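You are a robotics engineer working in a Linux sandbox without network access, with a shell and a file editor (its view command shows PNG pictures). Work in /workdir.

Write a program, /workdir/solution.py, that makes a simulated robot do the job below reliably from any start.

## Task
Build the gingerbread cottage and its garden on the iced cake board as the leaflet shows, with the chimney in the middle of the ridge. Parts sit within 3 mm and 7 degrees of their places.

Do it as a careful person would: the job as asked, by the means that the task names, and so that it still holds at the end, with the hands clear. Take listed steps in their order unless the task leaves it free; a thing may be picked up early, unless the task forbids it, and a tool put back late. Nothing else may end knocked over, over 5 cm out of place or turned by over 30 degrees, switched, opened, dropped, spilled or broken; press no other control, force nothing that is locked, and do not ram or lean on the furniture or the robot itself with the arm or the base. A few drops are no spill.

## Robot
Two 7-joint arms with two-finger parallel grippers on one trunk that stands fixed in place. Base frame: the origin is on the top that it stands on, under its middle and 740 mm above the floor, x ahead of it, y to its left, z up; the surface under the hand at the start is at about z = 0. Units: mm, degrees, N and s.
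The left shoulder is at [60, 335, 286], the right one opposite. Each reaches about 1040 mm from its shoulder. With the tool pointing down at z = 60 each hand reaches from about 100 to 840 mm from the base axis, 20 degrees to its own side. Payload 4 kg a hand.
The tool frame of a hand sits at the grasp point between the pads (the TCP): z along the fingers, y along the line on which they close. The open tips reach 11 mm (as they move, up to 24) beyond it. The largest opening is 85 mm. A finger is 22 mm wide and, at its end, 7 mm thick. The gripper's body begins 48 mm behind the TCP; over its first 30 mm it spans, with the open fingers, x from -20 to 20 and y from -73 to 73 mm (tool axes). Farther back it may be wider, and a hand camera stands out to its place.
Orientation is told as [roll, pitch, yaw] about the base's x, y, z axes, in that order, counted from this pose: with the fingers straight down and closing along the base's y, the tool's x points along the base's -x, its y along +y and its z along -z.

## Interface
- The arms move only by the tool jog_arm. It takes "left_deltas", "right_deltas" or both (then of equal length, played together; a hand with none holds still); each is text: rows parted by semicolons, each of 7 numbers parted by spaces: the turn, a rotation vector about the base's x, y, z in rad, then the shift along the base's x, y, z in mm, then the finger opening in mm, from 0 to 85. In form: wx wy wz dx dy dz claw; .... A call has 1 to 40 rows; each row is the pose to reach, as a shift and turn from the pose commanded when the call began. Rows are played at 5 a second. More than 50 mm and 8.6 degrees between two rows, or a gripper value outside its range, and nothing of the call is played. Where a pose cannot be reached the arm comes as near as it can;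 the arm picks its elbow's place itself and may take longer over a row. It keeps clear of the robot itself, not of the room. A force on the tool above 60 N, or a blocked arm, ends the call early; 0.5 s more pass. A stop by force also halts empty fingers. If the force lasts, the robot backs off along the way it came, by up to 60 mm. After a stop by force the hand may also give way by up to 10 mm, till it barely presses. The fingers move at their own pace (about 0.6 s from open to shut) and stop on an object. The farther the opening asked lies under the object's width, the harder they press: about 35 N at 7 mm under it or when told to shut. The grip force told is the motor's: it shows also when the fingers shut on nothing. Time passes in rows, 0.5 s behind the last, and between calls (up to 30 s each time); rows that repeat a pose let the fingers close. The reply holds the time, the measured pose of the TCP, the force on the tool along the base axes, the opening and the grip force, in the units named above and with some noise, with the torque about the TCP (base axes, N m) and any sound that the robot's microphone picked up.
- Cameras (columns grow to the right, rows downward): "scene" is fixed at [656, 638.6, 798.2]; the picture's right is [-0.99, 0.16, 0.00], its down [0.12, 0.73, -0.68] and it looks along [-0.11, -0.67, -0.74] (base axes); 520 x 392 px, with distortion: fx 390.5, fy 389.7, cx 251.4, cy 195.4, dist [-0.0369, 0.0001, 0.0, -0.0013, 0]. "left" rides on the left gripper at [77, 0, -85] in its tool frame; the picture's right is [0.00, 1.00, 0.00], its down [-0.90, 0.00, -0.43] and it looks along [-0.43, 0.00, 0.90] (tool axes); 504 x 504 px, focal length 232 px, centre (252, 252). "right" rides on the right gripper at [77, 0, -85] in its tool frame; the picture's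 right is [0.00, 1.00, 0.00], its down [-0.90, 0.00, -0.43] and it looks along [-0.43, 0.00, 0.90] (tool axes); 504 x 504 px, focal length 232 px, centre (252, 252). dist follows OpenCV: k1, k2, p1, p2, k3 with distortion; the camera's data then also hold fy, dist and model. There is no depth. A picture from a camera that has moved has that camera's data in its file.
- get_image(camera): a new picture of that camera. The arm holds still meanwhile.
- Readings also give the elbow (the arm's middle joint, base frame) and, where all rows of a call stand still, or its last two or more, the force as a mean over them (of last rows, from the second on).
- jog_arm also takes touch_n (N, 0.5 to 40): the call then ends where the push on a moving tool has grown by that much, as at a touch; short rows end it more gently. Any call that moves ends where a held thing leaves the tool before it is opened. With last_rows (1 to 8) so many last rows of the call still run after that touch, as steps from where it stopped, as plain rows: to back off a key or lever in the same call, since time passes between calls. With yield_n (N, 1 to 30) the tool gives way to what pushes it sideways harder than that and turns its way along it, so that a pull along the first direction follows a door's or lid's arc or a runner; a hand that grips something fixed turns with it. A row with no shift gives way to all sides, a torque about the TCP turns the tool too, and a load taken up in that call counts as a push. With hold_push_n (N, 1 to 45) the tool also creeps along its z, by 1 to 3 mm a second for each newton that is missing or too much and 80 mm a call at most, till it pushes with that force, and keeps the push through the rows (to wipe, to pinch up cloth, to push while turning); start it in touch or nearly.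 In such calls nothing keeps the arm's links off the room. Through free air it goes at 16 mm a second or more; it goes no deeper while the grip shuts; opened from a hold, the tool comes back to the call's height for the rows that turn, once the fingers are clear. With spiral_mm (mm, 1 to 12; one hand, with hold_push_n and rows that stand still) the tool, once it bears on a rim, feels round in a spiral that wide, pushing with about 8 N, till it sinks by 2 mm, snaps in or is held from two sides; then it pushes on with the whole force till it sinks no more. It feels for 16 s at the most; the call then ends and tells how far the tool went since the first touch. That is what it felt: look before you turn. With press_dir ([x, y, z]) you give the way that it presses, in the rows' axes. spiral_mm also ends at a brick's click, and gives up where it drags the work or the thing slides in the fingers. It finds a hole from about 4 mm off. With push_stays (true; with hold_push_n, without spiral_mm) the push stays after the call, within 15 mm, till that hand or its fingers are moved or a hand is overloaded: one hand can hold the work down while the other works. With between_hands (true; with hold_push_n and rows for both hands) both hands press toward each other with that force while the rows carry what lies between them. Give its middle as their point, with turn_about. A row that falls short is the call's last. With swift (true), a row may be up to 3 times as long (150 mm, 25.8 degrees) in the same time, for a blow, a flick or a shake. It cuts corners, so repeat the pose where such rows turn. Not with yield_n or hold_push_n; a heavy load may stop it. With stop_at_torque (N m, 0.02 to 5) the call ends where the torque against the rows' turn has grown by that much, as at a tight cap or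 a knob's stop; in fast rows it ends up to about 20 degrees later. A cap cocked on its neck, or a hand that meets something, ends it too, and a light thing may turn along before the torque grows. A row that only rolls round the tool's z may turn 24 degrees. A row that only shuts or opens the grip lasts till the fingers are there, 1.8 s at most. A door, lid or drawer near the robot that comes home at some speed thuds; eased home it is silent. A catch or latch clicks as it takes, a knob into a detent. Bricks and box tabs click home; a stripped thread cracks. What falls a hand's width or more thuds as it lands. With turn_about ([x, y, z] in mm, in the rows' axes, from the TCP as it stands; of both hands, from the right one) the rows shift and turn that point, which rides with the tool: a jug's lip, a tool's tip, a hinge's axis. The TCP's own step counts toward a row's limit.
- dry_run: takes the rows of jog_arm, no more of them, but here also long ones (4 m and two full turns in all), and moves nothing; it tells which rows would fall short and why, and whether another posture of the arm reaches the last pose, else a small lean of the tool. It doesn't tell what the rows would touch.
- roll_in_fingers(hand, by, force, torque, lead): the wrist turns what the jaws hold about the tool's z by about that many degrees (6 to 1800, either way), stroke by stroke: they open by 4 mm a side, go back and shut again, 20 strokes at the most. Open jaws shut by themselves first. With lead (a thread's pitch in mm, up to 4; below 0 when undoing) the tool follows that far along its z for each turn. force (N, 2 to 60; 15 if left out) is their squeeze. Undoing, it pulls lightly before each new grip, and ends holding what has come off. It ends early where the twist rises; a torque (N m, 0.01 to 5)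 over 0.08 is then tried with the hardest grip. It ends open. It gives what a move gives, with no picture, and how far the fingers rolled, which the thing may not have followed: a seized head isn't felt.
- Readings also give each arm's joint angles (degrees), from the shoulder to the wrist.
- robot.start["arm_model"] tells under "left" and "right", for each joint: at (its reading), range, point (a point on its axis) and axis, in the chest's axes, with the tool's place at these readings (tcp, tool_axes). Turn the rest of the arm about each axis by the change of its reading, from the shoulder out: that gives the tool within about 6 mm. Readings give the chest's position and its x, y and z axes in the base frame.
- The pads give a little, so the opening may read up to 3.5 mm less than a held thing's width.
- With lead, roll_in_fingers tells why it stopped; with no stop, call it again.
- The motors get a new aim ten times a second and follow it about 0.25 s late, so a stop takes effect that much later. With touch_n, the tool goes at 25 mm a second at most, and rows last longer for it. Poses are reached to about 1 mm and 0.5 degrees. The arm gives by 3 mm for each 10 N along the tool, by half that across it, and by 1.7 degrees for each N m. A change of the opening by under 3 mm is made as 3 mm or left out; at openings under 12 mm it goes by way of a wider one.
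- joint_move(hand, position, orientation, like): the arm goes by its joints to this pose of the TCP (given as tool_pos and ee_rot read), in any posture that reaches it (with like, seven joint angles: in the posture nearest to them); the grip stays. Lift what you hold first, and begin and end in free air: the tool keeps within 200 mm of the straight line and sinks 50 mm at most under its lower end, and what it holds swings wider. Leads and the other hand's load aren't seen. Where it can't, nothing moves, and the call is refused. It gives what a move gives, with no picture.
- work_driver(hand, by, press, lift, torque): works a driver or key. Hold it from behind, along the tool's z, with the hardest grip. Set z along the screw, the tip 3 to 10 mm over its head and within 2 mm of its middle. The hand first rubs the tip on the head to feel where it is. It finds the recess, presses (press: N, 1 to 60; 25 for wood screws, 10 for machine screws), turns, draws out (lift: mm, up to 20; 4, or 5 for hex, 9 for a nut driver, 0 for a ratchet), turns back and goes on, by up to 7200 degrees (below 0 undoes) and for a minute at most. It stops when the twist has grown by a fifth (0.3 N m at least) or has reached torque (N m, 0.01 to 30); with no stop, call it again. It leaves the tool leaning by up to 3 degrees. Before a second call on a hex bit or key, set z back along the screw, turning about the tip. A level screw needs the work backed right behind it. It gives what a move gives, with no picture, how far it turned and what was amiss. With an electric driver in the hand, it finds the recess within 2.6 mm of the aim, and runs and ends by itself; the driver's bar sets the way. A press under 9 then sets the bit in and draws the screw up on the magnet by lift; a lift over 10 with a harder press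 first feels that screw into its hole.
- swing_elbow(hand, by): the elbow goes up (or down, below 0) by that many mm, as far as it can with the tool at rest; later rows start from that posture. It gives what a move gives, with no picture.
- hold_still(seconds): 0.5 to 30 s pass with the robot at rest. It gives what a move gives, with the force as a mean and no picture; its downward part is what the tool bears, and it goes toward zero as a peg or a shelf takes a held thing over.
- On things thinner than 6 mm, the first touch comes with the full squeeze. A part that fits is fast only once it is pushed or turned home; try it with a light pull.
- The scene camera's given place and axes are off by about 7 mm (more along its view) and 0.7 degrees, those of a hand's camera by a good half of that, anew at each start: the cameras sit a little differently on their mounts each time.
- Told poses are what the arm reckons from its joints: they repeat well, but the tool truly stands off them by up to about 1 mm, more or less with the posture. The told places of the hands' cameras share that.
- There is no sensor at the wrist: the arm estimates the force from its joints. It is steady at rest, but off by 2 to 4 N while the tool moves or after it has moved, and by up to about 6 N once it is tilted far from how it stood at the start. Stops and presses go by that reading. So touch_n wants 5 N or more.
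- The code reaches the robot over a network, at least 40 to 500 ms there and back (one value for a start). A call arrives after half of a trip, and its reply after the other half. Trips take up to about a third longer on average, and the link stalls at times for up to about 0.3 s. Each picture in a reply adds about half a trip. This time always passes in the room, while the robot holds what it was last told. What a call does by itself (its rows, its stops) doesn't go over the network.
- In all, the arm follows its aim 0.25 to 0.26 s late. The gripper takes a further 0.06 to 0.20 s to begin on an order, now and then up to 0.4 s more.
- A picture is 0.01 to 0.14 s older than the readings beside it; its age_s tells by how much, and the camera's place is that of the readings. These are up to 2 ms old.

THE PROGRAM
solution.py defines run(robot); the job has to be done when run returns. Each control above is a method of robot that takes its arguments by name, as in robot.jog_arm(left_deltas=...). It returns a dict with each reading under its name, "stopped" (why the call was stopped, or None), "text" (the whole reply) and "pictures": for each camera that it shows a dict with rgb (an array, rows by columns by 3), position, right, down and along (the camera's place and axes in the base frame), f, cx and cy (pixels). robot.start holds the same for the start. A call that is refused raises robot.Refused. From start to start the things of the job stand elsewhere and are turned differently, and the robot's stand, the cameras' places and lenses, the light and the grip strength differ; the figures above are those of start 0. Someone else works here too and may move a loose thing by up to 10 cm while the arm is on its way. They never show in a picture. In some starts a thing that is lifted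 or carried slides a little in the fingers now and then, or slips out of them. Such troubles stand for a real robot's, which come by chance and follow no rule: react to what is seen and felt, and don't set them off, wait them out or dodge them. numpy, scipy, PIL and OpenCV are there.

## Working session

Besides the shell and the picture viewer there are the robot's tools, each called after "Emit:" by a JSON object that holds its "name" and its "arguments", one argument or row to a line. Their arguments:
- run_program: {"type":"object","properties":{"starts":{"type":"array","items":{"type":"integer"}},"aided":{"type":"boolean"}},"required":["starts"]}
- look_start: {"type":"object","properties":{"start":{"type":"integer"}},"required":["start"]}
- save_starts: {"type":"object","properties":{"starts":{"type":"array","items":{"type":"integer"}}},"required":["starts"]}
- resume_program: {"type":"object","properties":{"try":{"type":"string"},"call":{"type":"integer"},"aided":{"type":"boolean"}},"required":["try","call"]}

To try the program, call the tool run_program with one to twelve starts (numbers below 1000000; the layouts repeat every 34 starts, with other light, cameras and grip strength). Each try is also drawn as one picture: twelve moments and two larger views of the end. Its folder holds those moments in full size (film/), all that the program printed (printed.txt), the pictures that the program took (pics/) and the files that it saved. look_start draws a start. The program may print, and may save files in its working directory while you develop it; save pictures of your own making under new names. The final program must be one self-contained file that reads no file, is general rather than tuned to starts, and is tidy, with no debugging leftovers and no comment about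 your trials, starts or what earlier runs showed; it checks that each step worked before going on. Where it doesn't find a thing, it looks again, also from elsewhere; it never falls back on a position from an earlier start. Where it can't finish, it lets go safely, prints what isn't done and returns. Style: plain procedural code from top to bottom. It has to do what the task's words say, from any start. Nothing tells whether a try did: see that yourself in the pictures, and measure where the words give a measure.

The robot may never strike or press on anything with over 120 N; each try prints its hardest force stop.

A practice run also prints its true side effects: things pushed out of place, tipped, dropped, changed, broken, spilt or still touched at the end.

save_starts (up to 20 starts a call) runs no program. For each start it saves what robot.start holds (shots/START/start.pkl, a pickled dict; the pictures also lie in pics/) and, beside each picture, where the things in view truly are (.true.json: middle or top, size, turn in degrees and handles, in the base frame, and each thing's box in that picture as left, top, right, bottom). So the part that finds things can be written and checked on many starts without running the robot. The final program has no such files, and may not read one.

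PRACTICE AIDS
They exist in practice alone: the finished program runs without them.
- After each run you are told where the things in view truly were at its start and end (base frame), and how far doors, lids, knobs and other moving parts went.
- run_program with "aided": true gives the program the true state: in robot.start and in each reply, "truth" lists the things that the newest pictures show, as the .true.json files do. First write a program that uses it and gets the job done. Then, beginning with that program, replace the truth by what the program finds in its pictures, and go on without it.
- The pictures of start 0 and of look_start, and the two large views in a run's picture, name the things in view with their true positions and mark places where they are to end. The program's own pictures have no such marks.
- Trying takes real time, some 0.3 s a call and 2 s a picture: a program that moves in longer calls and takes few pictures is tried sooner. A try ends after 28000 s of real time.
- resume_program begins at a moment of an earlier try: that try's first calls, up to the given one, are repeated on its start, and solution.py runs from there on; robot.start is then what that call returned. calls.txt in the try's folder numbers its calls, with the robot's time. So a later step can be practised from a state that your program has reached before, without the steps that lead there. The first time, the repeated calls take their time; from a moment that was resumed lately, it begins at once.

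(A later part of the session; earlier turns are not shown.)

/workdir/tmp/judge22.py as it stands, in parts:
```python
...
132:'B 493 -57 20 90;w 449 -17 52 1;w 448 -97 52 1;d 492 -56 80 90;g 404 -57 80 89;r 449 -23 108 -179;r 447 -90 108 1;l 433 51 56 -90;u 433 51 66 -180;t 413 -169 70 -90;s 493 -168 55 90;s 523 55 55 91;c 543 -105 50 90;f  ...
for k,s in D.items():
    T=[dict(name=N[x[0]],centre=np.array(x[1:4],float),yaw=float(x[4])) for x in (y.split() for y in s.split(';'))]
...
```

Emit:
{"name": "run_program", "arguments": {
  "starts": [137,138,140,141,143,145,146,148,150,153,154,155],
  "aided": false
}}

```text
start 137: the program ran to its end; ended at 793 s after 346 calls; force stops 0; side effects: none; picture: runs/024_start137/film.png
truly, at the start (base frame, mm): iced cake board middle [494.0, -87.0, 20.0], turned 2.0 degrees; gingerbread side wall middle [509.0, -306.0, 38.0], turned 91.0 degrees; gingerbread side wall middle [501.0, 184.0, 38.0], turned 91.0 degrees; gingerbread door gable middle [379.0, -308.0, 66.0], turned 91.0 degrees; gingerbread window gable middle [371.0, 182.0, 66.0], turned 91.0 degrees; gingerbread roof slab middle [444.0, -307.0, 53.0], turned 91.0 degrees; gingerbread roof slab middle [436.0, 183.0, 53.0], turned 91.0 degrees; gingerbread lower tree half middle [567.0, 155.0, 42.0], turned 91.0 degrees; gingerbread upper tree half middle [565.0, 250.0, 52.0], turned 91.0 degrees; gingerbread tall sunflower middle [575.0, -405.0, 56.0], turned 91.0 degrees; gingerbread short sunflower middle [574.0, -335.0, 41.0], turned 91.0 degrees; gingerbread short sunflower middle [573.0, -265.0, 41.0], turned 91.0 degrees; gingerbread cat middle [640.0, -379.0, 36.0], turned 91.0 degrees; gingerbread fence middle [638.0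, -284.0, 25.0], turned 91.0 degrees; gingerbread fence middle [631.0, 166.0, 25.0], turned 91.0 degrees; gingerbread chimney middle [502.0, 75.0, 29.0], turned -156.0 degrees
truly, at the end (base frame, mm): iced cake board middle [494.0, -87.0, 20.0], turned 2.0 degrees; gingerbread side wall middle [532.0, -41.0, 52.0], turned 92.0 degrees; gingerbread side wall middle [452.0, -43.0, 52.0], turned -88.0 degrees; gingerbread door gable middle [493.0, -86.0, 80.0], turned 2.0 degrees; gingerbread window gable middle [490.0, 3.0, 80.0], turned 2.0 degrees; gingerbread roof slab middle [526.0, -41.0, 108.0], turned 92.0 degrees; gingerbread roof slab middle [458.0, -43.0, 108.0], turned -88.0 degrees; gingerbread lower tree half middle [600.0, -23.0, 56.0], turned -178.0 degrees; gingerbread upper tree half middle [601.0, -23.0, 66.0], turned -88.0 degrees; gingerbread tall sunflower middle [379.0, -11.0, 70.0], turned -178.0 degrees; gingerbread short sunflower middle [383.0, -91.0, 55.0], turned 2.0 degrees; gingerbread short sunflower middle [608.0, -113.0, 55.0], turned 2.0 degrees; gingerbread cat middle [448.0, -139.0, 50.0], turned 2.0 degrees; gingerbread fence middle [413.0, -188.0, 39.0], turned 2.0 degrees; gingerbread fence middle [583.0, -181.0, 39.0], turned 2.0 degrees; gingerbread chimney middle [492.0, -42.0, 155.0], turned 2.0 degrees

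start 138: the program ran to its end; ended at 726 s after 349 calls; force stops 0; side effects: none; picture: runs/024_start138/film.png
truly, at the start (base frame, mm): iced cake board middle [507.0, -63.0, 20.0], turned 91.0 degrees; gingerbread side wall middle [514.0, -308.0, 38.0], turned 91.0 degrees; gingerbread side wall middle [509.0, 182.0, 38.0], turned 91.0 degrees; gingerbread door gable middle [384.0, -309.0, 66.0], turned 91.0 degrees; gingerbread window gable middle [379.0, 181.0, 66.0], turned 91.0 degrees; gingerbread roof slab middle [449.0, -309.0, 53.0], turned 91.0 degrees; gingerbread roof slab middle [444.0, 181.0, 53.0], turned 91.0 degrees; gingerbread lower tree half middle [574.0, 153.0, 42.0], turned 91.0 degrees; gingerbread upper tree half middle [573.0, 248.0, 52.0], turned 91.0 degrees; gingerbread tall sunflower middle [580.0, -407.0, 56.0], turned 91.0 degrees; gingerbread short sunflower middle [580.0, -337.0, 41.0], turned 91.0 degrees; gingerbread short sunflower middle [579.0, -267.0, 41.0], turned 91.0 degrees; gingerbread cat middle [645.0, -381.0, 36.0], turned 91.0 degrees; gingerbread fence middle [644.0, -286.0, 25.0], turned 91.0 degrees; gingerbread fence middle [639.0, 164.0, 25.0], turned 91.0 degrees; gingerbread chimney middle [660.0, 314.0, 29.0], turned 145.0 degrees
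truly, at the end (base frame, mm): iced cake board middle [507.0, -63.0, 20.0], turned 91.0 degrees; gingerbread side wall middle [461.0, -23.0, 52.0], turned 1.0 degrees; gingerbread side wall middle [462.0, -103.0, 52.0], turned -179.0 degrees; gingerbread door gable middle [505.0, -62.0, 80.0], turned 91.0 degrees; gingerbread window gable middle [417.0, -64.0, 80.0], turned 91.0 degrees; gingerbread roof slab middle [461.0, -29.0, 108.0], turned -179.0 degrees; gingerbread roof slab middle [462.0, -97.0, 108.0], turned 1.0 degrees; gingerbread lower tree half middle [446.0, 44.0, 56.0], turned -89.0 degrees; gingerbread upper tree half middle [446.0, 44.0, 66.0], turned -179.0 degrees; gingerbread tall sunflower middle [428.0, -176.0, 70.0], turned -90.0 degrees; gingerbread short sunflower middle [508.0, -175.0, 55.0], turned 90.0 degrees; gingerbread short sunflower middle [535.0, 50.0, 55.0], turned 90.0 degrees; gingerbread cat middle [557.0, -111.0, 50.0], turned 91.0 degrees; gingerbread fence middle [605.0, -147.0, 39.0], turned 90.0 degrees; gingerbread fence middle [604.0, 23.0, 39.0], turned 91.0 degrees; gingerbread chimney middle [462.0, -63.0, 155.0], turned 91.0 degrees

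start 140: the program ran to its end; ended at 732 s after 361 calls; force stops 0; side effects: none; picture: runs/024_start140/film.png
truly, at the start (base frame, mm): iced cake board middle [509.0, 137.0, 20.0], turned 90.0 degrees; gingerbread side wall middle [513.0, -108.0, 38.0], turned 90.0 degrees; gingerbread side wall middle [514.0, 382.0, 38.0], turned 90.0 degrees; gingerbread door gable middle [383.0, -108.0, 66.0], turned 90.0 degrees; gingerbread window gable middle [384.0, 382.0, 66.0], turned 90.0 degrees; gingerbread roof slab middle [448.0, -108.0, 53.0], turned 90.0 degrees; gingerbread roof slab middle [449.0, 382.0, 53.0], turned 90.0 degrees; gingerbread lower tree half middle [579.0, 352.0, 42.0], turned 90.0 degrees; gingerbread upper tree half middle [580.0, 447.0, 52.0], turned 90.0 degrees; gingerbread tall sunflower middle [578.0, -208.0, 56.0], turned 90.0 degrees; gingerbread short sunflower middle [578.0, -138.0, 41.0], turned 90.0 degrees; gingerbread short sunflower middle [578.0, -68.0, 41.0], turned 90.0 degrees; gingerbread cat middle [643.0, -184.0, 36.0], turned 90.0 degrees; gingerbread fence middle [643.0, -89.0, 25.0], turned 90.0 degrees; gingerbread fence middle [644.0, 361.0, 25.0], turned 90.0 degrees; gingerbread chimney middle [646.0, 542.0, 29.0], turned 63.0 degrees
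truly, at the end (base frame, mm): iced cake board middle [509.0, 137.0, 20.0], turned 90.0 degrees; gingerbread side wall middle [464.0, 177.0, 52.0], turned 180.0 degrees; gingerbread side wall middle [464.0, 97.0, 52.0], turned 180.0 degrees; gingerbread door gable middle [508.0, 136.0, 80.0], turned 90.0 degrees; gingerbread window gable middle [420.0, 137.0, 80.0], turned 90.0 degrees; gingerbread roof slab middle [464.0, 171.0, 108.0], turned 180.0 degrees; gingerbread roof slab middle [464.0, 103.0, 108.0], turned 0.0 degrees; gingerbread lower tree half middle [449.0, 245.0, 56.0], turned -90.0 degrees; gingerbread upper tree half middle [449.0, 245.0, 66.0], turned 180.0 degrees; gingerbread tall sunflower middle [429.0, 25.0, 70.0], turned 90.0 degrees; gingerbread short sunflower middle [509.0, 25.0, 55.0], turned 90.0 degrees; gingerbread short sunflower middle [539.0, 249.0, 55.0], turned 89.0 degrees; gingerbread cat middle [559.0, 89.0, 50.0], turned 90.0 degrees; gingerbread fence middle [607.0, 52.0, 39.0], turned -90.0 degrees; gingerbread fence middle [606.0, 222.0, 39.0], turned 90.0 degrees; gingerbread chimney middle [464.0, 137.0, 155.0], turned -90.0 degrees

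start 141: the program ran to its end; ended at 697 s after 346 calls; force stops 0; side effects: none; picture: runs/024_start141/film.png
truly, at the start (base frame, mm): iced cake board middle [549.0, -3.0, 20.0], turned -170.0 degrees; gingerbread side wall middle [505.0, -250.0, 38.0], turned 90.0 degrees; gingerbread side wall middle [505.0, 240.0, 38.0], turned 90.0 degrees; gingerbread door gable middle [375.0, -250.0, 66.0], turned 90.0 degrees; gingerbread window gable middle [375.0, 240.0, 66.0], turned 90.0 degrees; gingerbread roof slab middle [440.0, -250.0, 53.0], turned 90.0 degrees; gingerbread roof slab middle [440.0, 240.0, 53.0], turned 90.0 degrees; gingerbread lower tree half middle [570.0, 210.0, 42.0], turned 90.0 degrees; gingerbread upper tree half middle [570.0, 305.0, 52.0], turned 90.0 degrees; gingerbread tall sunflower middle [570.0, -350.0, 56.0], turned 90.0 degrees; gingerbread short sunflower middle [570.0, -280.0, 41.0], turned 90.0 degrees; gingerbread short sunflower middle [570.0, -210.0, 41.0], turned 90.0 degrees; gingerbread cat middle [635.0, -325.0, 36.0], turned 90.0 degrees; gingerbread fence middle [635.0, -230.0, 25.0], turned 90.0 degrees; gingerbread fence middle [635.0, 220.0, 25.0], turned 90.0 degrees; gingerbread chimney middle [662.0, 393.0, 29.0], turned 83.0 degrees
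truly, at the end (base frame, mm): iced cake board middle [549.0, -3.0, 20.0], turned -170.0 degrees; gingerbread side wall middle [517.0, -54.0, 52.0], turned -81.0 degrees; gingerbread side wall middle [596.0, -40.0, 52.0], turned 99.0 degrees; gingerbread door gable middle [550.0, -3.0, 80.0], turned 10.0 degrees; gingerbread window gable middle [564.0, -90.0, 80.0], turned 9.0 degrees; gingerbread roof slab middle [524.0, -53.0, 108.0], turned -81.0 degrees; gingerbread roof slab middle [590.0, -41.0, 108.0], turned 99.0 degrees; gingerbread lower tree half middle [453.0, -81.0, 56.0], turned 10.0 degrees; gingerbread upper tree half middle [453.0, -82.0, 66.0], turned 100.0 degrees; gingerbread tall sunflower middle [672.0, -63.0, 70.0], turned -170.0 degrees; gingerbread short sunflower middle [659.0, 16.0, 55.0], turned -170.0 degrees; gingerbread short sunflower middle [434.0, 7.0, 55.0], turned -170.0 degrees; gingerbread cat middle [588.0, 55.0, 50.0], turned -170.0 degrees; gingerbread fence middle [448.0, 79.0, 39.0], turned 9.0 degrees; gingerbread fence middle [616.0, 107.0, 39.0], turned -170.0 degrees; gingerbread chimney middle [557.0, -47.0, 155.0], turned -171.0 degrees

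start 143: the program ran to its end; ended at 887 s after 407 calls; force stops 0; side effects: none; picture: runs/024_start143/film.png
truly, at the start (base frame, mm): iced cake board middle [496.0, 35.0, 20.0], turned 90.0 degrees; gingerbread side wall middle [501.0, -210.0, 38.0], turned 90.0 degrees; gingerbread side wall middle [501.0, 280.0, 38.0], turned 90.0 degrees; gingerbread door gable middle [371.0, -210.0, 66.0], turned 90.0 degrees; gingerbread window gable middle [371.0, 280.0, 66.0], turned 90.0 degrees; gingerbread roof slab middle [436.0, -210.0, 53.0], turned 90.0 degrees; gingerbread roof slab middle [436.0, 280.0, 53.0], turned 90.0 degrees; gingerbread lower tree half middle [566.0, 250.0, 42.0], turned 90.0 degrees; gingerbread upper tree half middle [566.0, 345.0, 52.0], turned 90.0 degrees; gingerbread tall sunflower middle [566.0, -310.0, 56.0], turned 90.0 degrees; gingerbread short sunflower middle [566.0, -240.0, 41.0], turned 90.0 degrees; gingerbread short sunflower middle [566.0, -170.0, 41.0], turned 90.0 degrees; gingerbread cat middle [631.0, -285.0, 36.0], turned 90.0 degrees; gingerbread fence middle [631.0, -190.0, 25.0], turned 90.0 degrees; gingerbread fence middle [631.0, 260.0, 25.0], turned 90.0 degrees; gingerbread chimney middle [704.0, 84.0, 16.0], turned 40.0 degrees
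truly, at the end (base frame, mm): iced cake board middle [496.0, 35.0, 20.0], turned 90.0 degrees; gingerbread side wall middle [451.0, 75.0, 52.0], turned 0.0 degrees; gingerbread side wall middle [451.0, -5.0, 52.0], turned -180.0 degrees; gingerbread door gable middle [495.0, 36.0, 80.0], turned 90.0 degrees; gingerbread window gable middle [407.0, 35.0, 80.0], turned 90.0 degrees; gingerbread roof slab middle [452.0, 69.0, 108.0], turned -180.0 degrees; gingerbread roof slab middle [450.0, 2.0, 108.0], turned 0.0 degrees; gingerbread lower tree half middle [437.0, 143.0, 56.0], turned -90.0 degrees; gingerbread upper tree half middle [437.0, 143.0, 66.0], turned -180.0 degrees; gingerbread tall sunflower middle [416.0, -77.0, 70.0], turned -90.0 degrees; gingerbread short sunflower middle [496.0, -76.0, 55.0], turned 90.0 degrees; gingerbread short sunflower middle [526.0, 146.0, 55.0], turned -90.0 degrees; gingerbread cat middle [546.0, -13.0, 50.0], turned 90.0 degrees; gingerbread fence middle [594.0, -50.0, 39.0], turned 90.0 degrees; gingerbread fence middle [593.0, 121.0, 39.0], turned 90.0 degrees; gingerbread chimney middle [451.0, 35.0, 155.0], turned -90.0 degrees

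start 145: the program ran to its end; ended at 811 s after 413 calls; force stops 0; side effects: none; picture: runs/024_start145/film.png
truly, at the start (base frame, mm): iced cake board middle [494.0, -56.0, 20.0], turned 90.0 degrees; gingerbread side wall middle [498.0, -301.0, 38.0], turned 90.0 degrees; gingerbread side wall middle [500.0, 189.0, 38.0], turned 90.0 degrees; gingerbread door gable middle [368.0, -301.0, 66.0], turned 90.0 degrees; gingerbread window gable middle [370.0, 189.0, 66.0], turned 90.0 degrees; gingerbread roof slab middle [433.0, -301.0, 53.0], turned 90.0 degrees; gingerbread roof slab middle [435.0, 189.0, 53.0], turned 90.0 degrees; gingerbread lower tree half middle [565.0, 158.0, 42.0], turned 90.0 degrees; gingerbread upper tree half middle [565.0, 253.0, 52.0], turned 90.0 degrees; gingerbread tall sunflower middle [563.0, -402.0, 56.0], turned 90.0 degrees; gingerbread short sunflower middle [563.0, -332.0, 41.0], turned 90.0 degrees; gingerbread short sunflower middle [563.0, -262.0, 41.0], turned 90.0 degrees; gingerbread cat middle [628.0, -377.0, 36.0], turned 90.0 degrees; gingerbread fence middle [628.0, -282.0, 25.0], turned 90.0 degrees; gingerbread fence middle [630.0, 168.0, 25.0], turned 90.0 degrees; gingerbread chimney middle [297.0, 221.0, 16.0], turned 10.0 degrees
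truly, at the end (base frame, mm): iced cake board middle [494.0, -56.0, 20.0], turned 90.0 degrees; gingerbread side wall middle [449.0, -16.0, 52.0], turned 0.0 degrees; gingerbread side wall middle [449.0, -96.0, 52.0], turned 0.0 degrees; gingerbread door gable middle [493.0, -56.0, 80.0], turned 90.0 degrees; gingerbread window gable middle [405.0, -56.0, 80.0], turned 90.0 degrees; gingerbread roof slab middle [450.0, -22.0, 108.0], turned -180.0 degrees; gingerbread roof slab middle [449.0, -90.0, 108.0], turned 0.0 degrees; gingerbread lower tree half middle [434.0, 52.0, 56.0], turned -90.0 degrees; gingerbread upper tree half middle [435.0, 52.0, 66.0], turned -180.0 degrees; gingerbread tall sunflower middle [414.0, -168.0, 70.0], turned -90.0 degrees; gingerbread short sunflower middle [494.0, -169.0, 55.0], turned 90.0 degrees; gingerbread short sunflower middle [525.0, 56.0, 55.0], turned 90.0 degrees; gingerbread cat middle [544.0, -104.0, 50.0], turned 90.0 degrees; gingerbread fence middle [592.0, -141.0, 39.0], turned 90.0 degrees; gingerbread fence middle [592.0, 29.0, 39.0], turned 90.0 degrees; gingerbread chimney middle [450.0, -56.0, 155.0], turned 90.0 degrees

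start 146: the program ran to its end; ended at 684 s after 353 calls; force stops 0; side effects: none; picture: runs/024_start146/film.png
truly, at the start (base frame, mm): iced cake board middle [507.0, 37.0, 20.0], turned 90.0 degrees; gingerbread side wall middle [511.0, -208.0, 38.0], turned 90.0 degrees; gingerbread side wall middle [513.0, 282.0, 38.0], turned 90.0 degrees; gingerbread door gable middle [381.0, -207.0, 66.0], turned 90.0 degrees; gingerbread window gable middle [383.0, 283.0, 66.0], turned 90.0 degrees; gingerbread roof slab middle [446.0, -208.0, 53.0], turned 90.0 degrees; gingerbread roof slab middle [448.0, 282.0, 53.0], turned 90.0 degrees; gingerbread lower tree half middle [578.0, 252.0, 42.0], turned 90.0 degrees; gingerbread upper tree half middle [578.0, 347.0, 52.0], turned 90.0 degrees; gingerbread tall sunflower middle [575.0, -308.0, 56.0], turned 90.0 degrees; gingerbread short sunflower middle [575.0, -238.0, 41.0], turned 90.0 degrees; gingerbread short sunflower middle [576.0, -168.0, 41.0], turned 90.0 degrees; gingerbread cat middle [640.0, -283.0, 36.0], turned 90.0 degrees; gingerbread fence middle [641.0, -188.0, 25.0], turned 90.0 degrees; gingerbread fence middle [643.0, 262.0, 25.0], turned 90.0 degrees; gingerbread chimney middle [676.0, 91.0, 29.0], turned -122.0 degrees
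truly, at the end (base frame, mm): iced cake board middle [507.0, 37.0, 20.0], turned 90.0 degrees; gingerbread side wall middle [462.0, 77.0, 52.0], turned 0.0 degrees; gingerbread side wall middle [462.0, -3.0, 52.0], turned -180.0 degrees; gingerbread door gable middle [506.0, 37.0, 80.0], turned 90.0 degrees; gingerbread window gable middle [418.0, 37.0, 80.0], turned 90.0 degrees; gingerbread roof slab middle [462.0, 71.0, 108.0], turned -180.0 degrees; gingerbread roof slab middle [461.0, 3.0, 108.0], turned 0.0 degrees; gingerbread upper tree half middle [447.0, 145.0, 66.0], turned 180.0 degrees; gingerbread tall sunflower middle [426.0, -74.0, 70.0], turned -90.0 degrees; gingerbread short sunflower middle [507.0, -74.0, 55.0], turned 90.0 degrees; gingerbread short sunflower middle [537.0, 149.0, 55.0], turned 90.0 degrees; gingerbread cat middle [557.0, -11.0, 50.0], turned 89.0 degrees; gingerbread fence middle [605.0, -48.0, 39.0], turned 90.0 degrees; gingerbread fence middle [605.0, 122.0, 39.0], turned 90.0 degrees; gingerbread chimney middle [462.0, 37.0, 155.0], turned -90.0 degrees; sponge middle [365.0, 705.0, 156.0]

start 148: the program ran to its end; ended at 712 s after 361 calls; force stops 0; side effects: none; picture: runs/024_start148/film.png
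truly, at the start (base frame, mm): iced cake board middle [502.0, 19.0, 20.0], turned 91.0 degrees; gingerbread side wall middle [512.0, -225.0, 38.0], turned 91.0 degrees; gingerbread side wall middle [502.0, 265.0, 38.0], turned 91.0 degrees; gingerbread door gable middle [382.0, -228.0, 66.0], turned 91.0 degrees; gingerbread window gable middle [372.0, 262.0, 66.0], turned 91.0 degrees; gingerbread roof slab middle [447.0, -227.0, 53.0], turned 91.0 degrees; gingerbread roof slab middle [437.0, 263.0, 53.0], turned 91.0 degrees; gingerbread lower tree half middle [568.0, 236.0, 42.0], turned 91.0 degrees; gingerbread upper tree half middle [566.0, 331.0, 52.0], turned 91.0 degrees; gingerbread tall sunflower middle [579.0, -324.0, 56.0], turned 91.0 degrees; gingerbread short sunflower middle [578.0, -254.0, 41.0], turned 91.0 degrees; gingerbread short sunflower middle [577.0, -184.0, 41.0], turned 91.0 degrees; gingerbread cat middle [644.0, -298.0, 36.0], turned 91.0 degrees; gingerbread fence middle [642.0, -203.0, 25.0], turned 91.0 degrees; gingerbread fence middle [633.0, 247.0, 25.0], turned 91.0 degrees; gingerbread chimney middle [653.0, 154.0, 29.0], turned 130.0 degrees
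truly, at the end (base frame, mm): iced cake board middle [502.0, 19.0, 20.0], turned 91.0 degrees; gingerbread side wall middle [457.0, 59.0, 52.0], turned 1.0 degrees; gingerbread side wall middle [459.0, -21.0, 52.0], turned -178.0 degrees; gingerbread door gable middle [502.0, 20.0, 80.0], turned 91.0 degrees; gingerbread window gable middle [414.0, 18.0, 80.0], turned 91.0 degrees; gingerbread roof slab middle [457.0, 53.0, 108.0], turned -179.0 degrees; gingerbread roof slab middle [458.0, -15.0, 108.0], turned 1.0 degrees; gingerbread lower tree half middle [440.0, 126.0, 56.0], turned -89.0 degrees; gingerbread upper tree half middle [440.0, 126.0, 66.0], turned -179.0 degrees; gingerbread tall sunflower middle [425.0, -94.0, 70.0], turned -89.0 degrees; gingerbread short sunflower middle [505.0, -92.0, 55.0], turned 91.0 degrees; gingerbread short sunflower middle [529.0, 132.0, 55.0], turned -89.0 degrees; gingerbread cat middle [554.0, -28.0, 50.0], turned 91.0 degrees; gingerbread fence middle [602.0, -63.0, 39.0], turned 91.0 degrees; gingerbread fence middle [599.0, 106.0, 39.0], turned 91.0 degrees; gingerbread chimney middle [458.0, 19.0, 155.0], turned 91.0 degrees

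start 150: the program ran to its end; ended at 702 s after 353 calls; force stops 0; side effects: none; picture: runs/024_start150/film.png
truly, at the start (base frame, mm): iced cake board middle [516.0, 36.0, 20.0], turned 91.0 degrees; gingerbread side wall middle [525.0, -209.0, 38.0], turned 91.0 degrees; gingerbread side wall middle [518.0, 281.0, 38.0], turned 91.0 degrees; gingerbread door gable middle [395.0, -211.0, 66.0], turned 91.0 degrees; gingerbread window gable middle [388.0, 279.0, 66.0], turned 91.0 degrees; gingerbread roof slab middle [460.0, -210.0, 53.0], turned 91.0 degrees; gingerbread roof slab middle [453.0, 280.0, 53.0], turned 91.0 degrees; gingerbread lower tree half middle [584.0, 252.0, 42.0], turned 91.0 degrees; gingerbread upper tree half middle [582.0, 347.0, 52.0], turned 91.0 degrees; gingerbread tall sunflower middle [591.0, -308.0, 56.0], turned 91.0 degrees; gingerbread short sunflower middle [590.0, -238.0, 41.0], turned 91.0 degrees; gingerbread short sunflower middle [589.0, -168.0, 41.0], turned 91.0 degrees; gingerbread cat middle [656.0, -282.0, 36.0], turned 91.0 degrees; gingerbread fence middle [654.0, -187.0, 25.0], turned 91.0 degrees; gingerbread fence middle [649.0, 263.0, 25.0], turned 91.0 degrees; gingerbread chimney middle [677.0, 436.0, 29.0], turned -171.0 degrees
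truly, at the end (base frame, mm): iced cake board middle [517.0, 36.0, 20.0], turned 91.0 degrees; gingerbread side wall middle [472.0, 75.0, 52.0], turned 1.0 degrees; gingerbread side wall middle [472.0, -5.0, 52.0], turned -179.0 degrees; gingerbread door gable middle [516.0, 36.0, 80.0], turned 91.0 degrees; gingerbread window gable middle [427.0, 35.0, 80.0], turned 91.0 degrees; gingerbread roof slab middle [472.0, 69.0, 108.0], turned -179.0 degrees; gingerbread roof slab middle [472.0, 1.0, 108.0], turned 1.0 degrees; gingerbread lower tree half middle [456.0, 143.0, 56.0], turned -89.0 degrees; gingerbread upper tree half middle [456.0, 143.0, 66.0], turned -179.0 degrees; gingerbread tall sunflower middle [438.0, -77.0, 70.0], turned -89.0 degrees; gingerbread short sunflower middle [518.0, -76.0, 55.0], turned 91.0 degrees; gingerbread short sunflower middle [545.0, 148.0, 55.0], turned 90.0 degrees; gingerbread cat middle [567.0, -11.0, 50.0], turned 91.0 degrees; gingerbread fence middle [616.0, -48.0, 39.0], turned 91.0 degrees; gingerbread fence middle [613.0, 122.0, 39.0], turned 91.0 degrees; gingerbread chimney middle [473.0, 35.0, 155.0], turned 91.0 degrees

start 153: the program ran to its end; ended at 820 s after 381 calls; force stops 0; side effects: none; picture: runs/024_start153/film.png
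truly, at the start (base frame, mm): iced cake board middle [497.0, 111.0, 20.0], turned 91.0 degrees; gingerbread side wall middle [504.0, -134.0, 38.0], turned 91.0 degrees; gingerbread side wall middle [499.0, 356.0, 38.0], turned 91.0 degrees; gingerbread door gable middle [374.0, -136.0, 66.0], turned 91.0 degrees; gingerbread window gable middle [369.0, 354.0, 66.0], turned 91.0 degrees; gingerbread roof slab middle [439.0, -135.0, 53.0], turned 91.0 degrees; gingerbread roof slab middle [434.0, 355.0, 53.0], turned 91.0 degrees; gingerbread lower tree half middle [564.0, 326.0, 42.0], turned 91.0 degrees; gingerbread upper tree half middle [563.0, 421.0, 52.0], turned 91.0 degrees; gingerbread tall sunflower middle [571.0, -233.0, 56.0], turned 91.0 degrees; gingerbread short sunflower middle [570.0, -164.0, 41.0], turned 91.0 degrees; gingerbread short sunflower middle [569.0, -94.0, 41.0], turned 91.0 degrees; gingerbread cat middle [635.0, -208.0, 36.0], turned 91.0 degrees; gingerbread fence middle [634.0, -113.0, 25.0], turned 91.0 degrees; gingerbread fence middle [629.0, 337.0, 25.0], turned 91.0 degrees; gingerbread chimney middle [704.0, 289.0, 16.0], turned -148.0 degrees
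truly, at the end (base frame, mm): iced cake board middle [497.0, 111.0, 20.0], turned 91.0 degrees; gingerbread side wall middle [451.0, 150.0, 52.0], turned 1.0 degrees; gingerbread side wall middle [452.0, 70.0, 52.0], turned -179.0 degrees; gingerbread door gable middle [495.0, 111.0, 80.0], turned 91.0 degrees; gingerbread window gable middle [407.0, 109.0, 80.0], turned 91.0 degrees; gingerbread roof slab middle [452.0, 144.0, 108.0], turned -179.0 degrees; gingerbread roof slab middle [452.0, 76.0, 108.0], turned 1.0 degrees; gingerbread lower tree half middle [435.0, 218.0, 56.0], turned -89.0 degrees; gingerbread upper tree half middle [435.0, 218.0, 66.0], turned -179.0 degrees; gingerbread tall sunflower middle [418.0, -2.0, 70.0], turned 91.0 degrees; gingerbread short sunflower middle [499.0, -1.0, 55.0], turned 90.0 degrees; gingerbread short sunflower middle [526.0, 223.0, 55.0], turned -90.0 degrees; gingerbread cat middle [548.0, 63.0, 50.0], turned 91.0 degrees; gingerbread fence middle [596.0, 26.0, 39.0], turned 90.0 degrees; gingerbread fence middle [593.0, 197.0, 39.0], turned 91.0 degrees; gingerbread chimney middle [452.0, 110.0, 155.0], turned 91.0 degrees

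start 154: the program ran to its end; ended at 739 s after 355 calls; force stops 0; side effects: none; picture: runs/024_start154/film.png
truly, at the start (base frame, mm): iced cake board middle [548.0, -28.0, 20.0], turned -2.0 degrees; gingerbread side wall middle [527.0, -286.0, 38.0], turned 91.0 degrees; gingerbread side wall middle [521.0, 204.0, 38.0], turned 91.0 degrees; gingerbread door gable middle [397.0, -287.0, 66.0], turned 91.0 degrees; gingerbread window gable middle [391.0, 203.0, 66.0], turned 91.0 degrees; gingerbread roof slab middle [462.0, -286.0, 53.0], turned 91.0 degrees; gingerbread roof slab middle [456.0, 204.0, 53.0], turned 91.0 degrees; gingerbread lower tree half middle [586.0, 175.0, 42.0], turned 91.0 degrees; gingerbread upper tree half middle [585.0, 270.0, 52.0], turned 91.0 degrees; gingerbread tall sunflower middle [594.0, -385.0, 56.0], turned 91.0 degrees; gingerbread short sunflower middle [593.0, -315.0, 41.0], turned 91.0 degrees; gingerbread short sunflower middle [592.0, -245.0, 41.0], turned 91.0 degrees; gingerbread cat middle [658.0, -359.0, 36.0], turned 91.0 degrees; gingerbread fence middle [657.0, -264.0, 25.0], turned 91.0 degrees; gingerbread fence middle [651.0, 186.0, 25.0], turned 91.0 degrees; gingerbread chimney middle [680.0, 337.0, 29.0], turned -122.0 degrees
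truly, at the end (base frame, mm): iced cake board middle [548.0, -28.0, 20.0], turned -2.0 degrees; gingerbread side wall middle [589.0, 15.0, 52.0], turned 88.0 degrees; gingerbread side wall middle [509.0, 18.0, 52.0], turned 88.0 degrees; gingerbread door gable middle [548.0, -27.0, 80.0], turned -2.0 degrees; gingerbread window gable middle [550.0, 61.0, 80.0], turned 178.0 degrees; gingerbread roof slab middle [583.0, 16.0, 108.0], turned 88.0 degrees; gingerbread roof slab middle [515.0, 19.0, 108.0], turned -92.0 degrees; gingerbread lower tree half middle [658.0, 29.0, 56.0], turned -1.0 degrees; gingerbread upper tree half middle [658.0, 29.0, 66.0], turned -91.0 degrees; gingerbread tall sunflower middle [437.0, 54.0, 70.0], turned -2.0 degrees; gingerbread short sunflower middle [436.0, -25.0, 55.0], turned 179.0 degrees; gingerbread short sunflower middle [659.0, -61.0, 55.0], turned 179.0 degrees; gingerbread cat middle [498.0, -77.0, 50.0], turned -2.0 degrees; gingerbread fence middle [460.0, -124.0, 39.0], turned 179.0 degrees; gingerbread fence middle [630.0, -129.0, 39.0], turned -1.0 degrees; gingerbread chimney middle [549.0, 18.0, 155.0], turned 178.0 degrees

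start 155: the program ran to its end; ended at 826 s after 367 calls; force stops 0; side effects: none; picture: runs/024_start155/film.png
truly, at the start (base frame, mm): iced cake board middle [500.0, -55.0, 20.0], turned 90.0 degrees; gingerbread side wall middle [505.0, -300.0, 38.0], turned 90.0 degrees; gingerbread side wall middle [505.0, 190.0, 38.0], turned 90.0 degrees; gingerbread door gable middle [375.0, -300.0, 66.0], turned 90.0 degrees; gingerbread window gable middle [375.0, 190.0, 66.0], turned 90.0 degrees; gingerbread roof slab middle [440.0, -300.0, 53.0], turned 90.0 degrees; gingerbread roof slab middle [440.0, 190.0, 53.0], turned 90.0 degrees; gingerbread lower tree half middle [570.0, 160.0, 42.0], turned 90.0 degrees; gingerbread upper tree half middle [570.0, 255.0, 52.0], turned 90.0 degrees; gingerbread tall sunflower middle [570.0, -400.0, 56.0], turned 90.0 degrees; gingerbread short sunflower middle [570.0, -330.0, 41.0], turned 90.0 degrees; gingerbread short sunflower middle [570.0, -260.0, 41.0], turned 90.0 degrees; gingerbread cat middle [635.0, -375.0, 36.0], turned 90.0 degrees; gingerbread fence middle [635.0, -280.0, 25.0], turned 90.0 degrees; gingerbread fence middle [635.0, 170.0, 25.0], turned 90.0 degrees; gingerbread chimney middle [671.0, 297.0, 29.0], turned -122.0 degrees
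truly, at the end (base frame, mm): iced cake board middle [500.0, -55.0, 20.0], turned 90.0 degrees; gingerbread side wall middle [455.0, -16.0, 52.0], turned 0.0 degrees; gingerbread side wall middle [455.0, -96.0, 52.0], turned 180.0 degrees; gingerbread door gable middle [500.0, -55.0, 80.0], turned 90.0 degrees; gingerbread window gable middle [412.0, -55.0, 80.0], turned 90.0 degrees; gingerbread roof slab middle [455.0, -21.0, 108.0], turned -180.0 degrees; gingerbread roof slab middle [456.0, -89.0, 108.0], turned 0.0 degrees; gingerbread lower tree half middle [440.0, 53.0, 56.0], turned -90.0 degrees; gingerbread upper tree half middle [440.0, 52.0, 66.0], turned -180.0 degrees; gingerbread tall sunflower middle [420.0, -167.0, 70.0], turned -90.0 degrees; gingerbread short sunflower middle [501.0, -167.0, 55.0], turned 90.0 degrees; gingerbread short sunflower middle [530.0, 57.0, 55.0], turned 90.0 degrees; gingerbread cat middle [550.0, -103.0, 50.0], turned 90.0 degrees; gingerbread fence middle [599.0, -140.0, 39.0], turned 90.0 degrees; gingerbread fence middle [598.0, 30.0, 39.0], turned 90.0 degrees; gingerbread chimney middle [456.0, -55.0, 155.0], turned 90.0 degrees
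```

```bash
cd /workdir && python3 - <<'E'
s=open('tmp/judge22.py').read()
head=s[:s.index('D={')]
tail=s[s.index('for k,s in D.items()'):].replace('022_','024_')
D='''D={
137:'B 494 -87 20 2;w 532 -41 52 92;w 452 -43 52 -88;d 493 -86 80 2;g 490 3 80 2;r 526 -41 108 92;r 458 -43 108 -88;l 600 -23 56 -178;u 601 -23 66 -88;t 379 -11 70 -178;s 383 -91 55 2;s 608 -113 55 2;c 448 -139 50 2;f 413 -188 39 2;f 583 -181 39 2;h 492 -42 155 2',
138:'B 507 -63 20 91;w 461 -23 52 1;w 462 -103 52 -179;d 505 -62 80 91;g 417 -64 80 91;r 461 -29 108 -179;r 462 -97 108 1;l 446 44 56 -89;u 446 44 66 -179;t 428 -176 70 -90;s 508 -175 55 90;s 535 50 55 90;c 557 -111 50 91;f 605 -147 39 90;f 604 23 39 91;h 462 -63 155 91',
140:'B 509 137 20 90;w 464 177 52 180;w 464 97 52 180;d 508 136 80 90;g 420 137 80 90;r 464 171 108 180;r 464 103 108 0;l 449 245 56 -90;u 449 245 66 180;t 429 25 70 90;s 509 25 55 90;s 539 249 55 89;c 559 89 50 90;f 607 52 39 -90;f 606 222 39 90;h 464 137 155 -90',
141:'B 549 -3 20 -170;w 517 -54 52 -81;w 596 -40 52 99;d 550 -3 80 10;g 564 -90 80 9;r 524 -53 108 -81;r 590 -41 108 99;l 453 -81 56 10;u 453 -82 66 100;t 672 -63 70 -170;s 659 16 55 -170;s 434 7 55 -170;c 588 55 50 -170;f 448 79 39 9;f 616 107 39 -170;h 557 -47 155 -171',
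143:'B 496 35 20 90;w 451 75 52 0;w 451 -5 52 -180;d 495 36 80 90;g 407 35 80 90;r 452 69 108 -180;r 450 2 108 0;l 437 143 56 -90;u 437 143 66 -180;t 416 -77 70 -90;s 496 -76 55 90;s 526 146 55 -90;c 546 -13 50 90;f 594 -50 39 90;f 593 121 39 90;h 451 35 155 -90',
145:'B 494 -56 20 90;w 449 -16 52 0;w 449 -96 52 0;d 493 -56 80 90;g 405 -56 80 90;r 450 -22 108 -180;r 449 -90 108 0;l 434 52 56 -90;u 435 52 66 -180;t 414 -168 70 -90;s 494 -169 55 90;s 525 56 55 90;c 544 -104 50 90;f 592 -141 39 90;f 592 29 39 90;h 450 -56 155 90',
146:'B 507 37 20 90;w 462 77 52 0;w 462 -3 52 -180;d 506 37 80 90;g 418 37 80 90;r 462 71 108 -180;r 461 3 108 0;u 447 145 66 180;t 426 -74 70 -90;s 507 -74 55 90;s 537 149 55 90;c 557 -11 50 89;f 605 -48 39 90;f 605 122 39 90;h 462 37 155 -90',
148:'B 502 19 20 91;w 457 59 52 1;w 459 -21 52 -178;d 502 20 80 91;g 414 18 80 91;r 457 53 108 -179;r 458 -15 108 1;l 440 126 56 -89;u 440 126 66 -179;t 425 -94 70 -89;s 505 -92 55 91;s 529 132 55 -89;c 554 -28 50 91;f 602 -63 39 91;f 599 106 39 91;h 458 19 155 91',
150:'B 517 36 20 91;w 472 75 52 1;w 472 -5 52 -179;d 516 36 80 91;g 427 35 80 91;r 472 69 108 -179;r 472 1 108 1;l 456 143 56 -89;u 456 143 66 -179;t 438 -77 70 -89;s 518 -76 55 91;s 545 148 55 90;c 567 -11 50 91;f 616 -48 39 91;f 613 122 39 91;h 473 35 155 91',
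153:'B 497 111 20 91;w 451 150 52 1;w 452 70 52 -179;d 495 111 80 91;g 407 109 80 91;r 452 144 108 -179;r 452 76 108 1;l 435 218 56 -89;u 435 218 66 -179;t 418 -2 70 91;s 499 -1 55 90;s 526 223 55 -90;c 548 63 50 91;f 596 26 39 90;f 593 197 39 91;h 452 110 155 91',
154:'B 548 -28 20 -2;w 589 15 52 88;w 509 18 52 88;d 548 -27 80 -2;g 550 61 80 178;r 583 16 108 88;r 515 19 108 -92;l 658 29 56 -1;u 658 29 66 -91;t 437 54 70 -2;s 436 -25 55 179;s 659 -61 55 179;c 498 -77 50 -2;f 460 -124 39 179;f 630 -129 39 -1;h 549 18 155 178',
155:'B 500 -55 20 90;w 455 -16 52 0;w 455 -96 52 180;d 500 -55 80 90;g 412 -55 80 90;r 455 -21 108 -180;r 456 -89 108 0;l 440 53 56 -90;u 440 52 66 -180;t 420 -167 70 -90;s 501 -167 55 90;s 530 57 55 90;c 550 -103 50 90;f 599 -140 39 90;f 598 30 39 90;h 456 -55 155 90'}
'''
open('tmp/judge24.py','w').write(head+D+tail)
E
python3 tmp/judge24.py; cat tmp/t_retries.py; sed -n '/def goals_of/,/^def /p' solution.py
```

```text
137 OK  | worst 1.4 mm (window gable), yaw 0, tilt 0 | printed: ''
138 OK  | worst 1.6 mm (fence), yaw 1, tilt 0 | printed: ''
140 OK  | worst 1.0 mm (door gable), yaw 1, tilt 0 | printed: ''
141 OK  | worst 1.4 mm (tall sunflower), yaw 1, tilt 0 | printed: ''
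143 OK  | worst 1.4 mm (fence), yaw 0, tilt 0 | printed: ''
145 OK  | worst 1.2 mm (chimney), yaw 0, tilt 0 | printed: ''
146 BAD lower tree half: unseen  | worst 1.5 mm (tall sunflower), yaw 1, tilt 0 | printed: ''
148 OK  | worst 1.5 mm (wall), yaw 1, tilt 0 | printed: ''
150 OK  | worst 1.2 mm (chimney), yaw 1, tilt 0 | printed: ''
153 OK  | worst 1.8 mm (fence), yaw 1, tilt 0 | printed: ''
154 BAD tall sunflower: 2.7mm yaw 0 tilt 0  | worst 2.7 mm (tall sunflower), yaw 1, tilt 0 | printed: ''
155 OK  | worst 1.2 mm (chimney), yaw 0, tilt 0 | printed: ''
"""sequence of hand pictures of an unaided try: which place the tool was at, from the pictures' camera data"""
import glob,json,sys,numpy as np
sys.path.insert(0,'/workdir')
from dev import load
G=load();shift,turn,apply,inv=(G[k] for k in('shift','turn','apply','inv'))
for run,(bx,by,byaw) in eval(sys.argv[1]).items():
    B=shift(bx,by,23)@turn([0,0,1],byaw);out=[]
    for f in sorted(glob.glob(f'runs/{run}/pics/*.json')):
        if 'scene' in f or '000_' in f: continue
        j=json.load(open(f));r,d,a=(np.array(j[k]) for k in('right','down','along'))
        x=-0.9*d-0.43*a;z=-0.43*d+0.9*a;tip=np.array(j['position'])-77*x+85*z
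        q=apply(inv(B),tip);out.append(('B' if abs(q[0])<160 and abs(q[1])<130 else 'r',f.split('/')[-1][:3]))
    s='';last=None
    for w,n in out[8:]:
        if w!=last: s+=' '+(n+':' if w=='r' else '')
        s+=w;last=w
    print(run,s.count(':'),s)
def goals_of(kind, place):
    """The poses on the board at which a part may be let go, each with a cost."""
    if kind == 'roof slab':
        return [(on_roof(np.sign(place[0, 3]), lean), (33 - lean) / 1.5) for lean in (33, 25, 17)]
    return [(place, 0.0), (place @ HALF, 0.0)]


def heights_of(kind):
```

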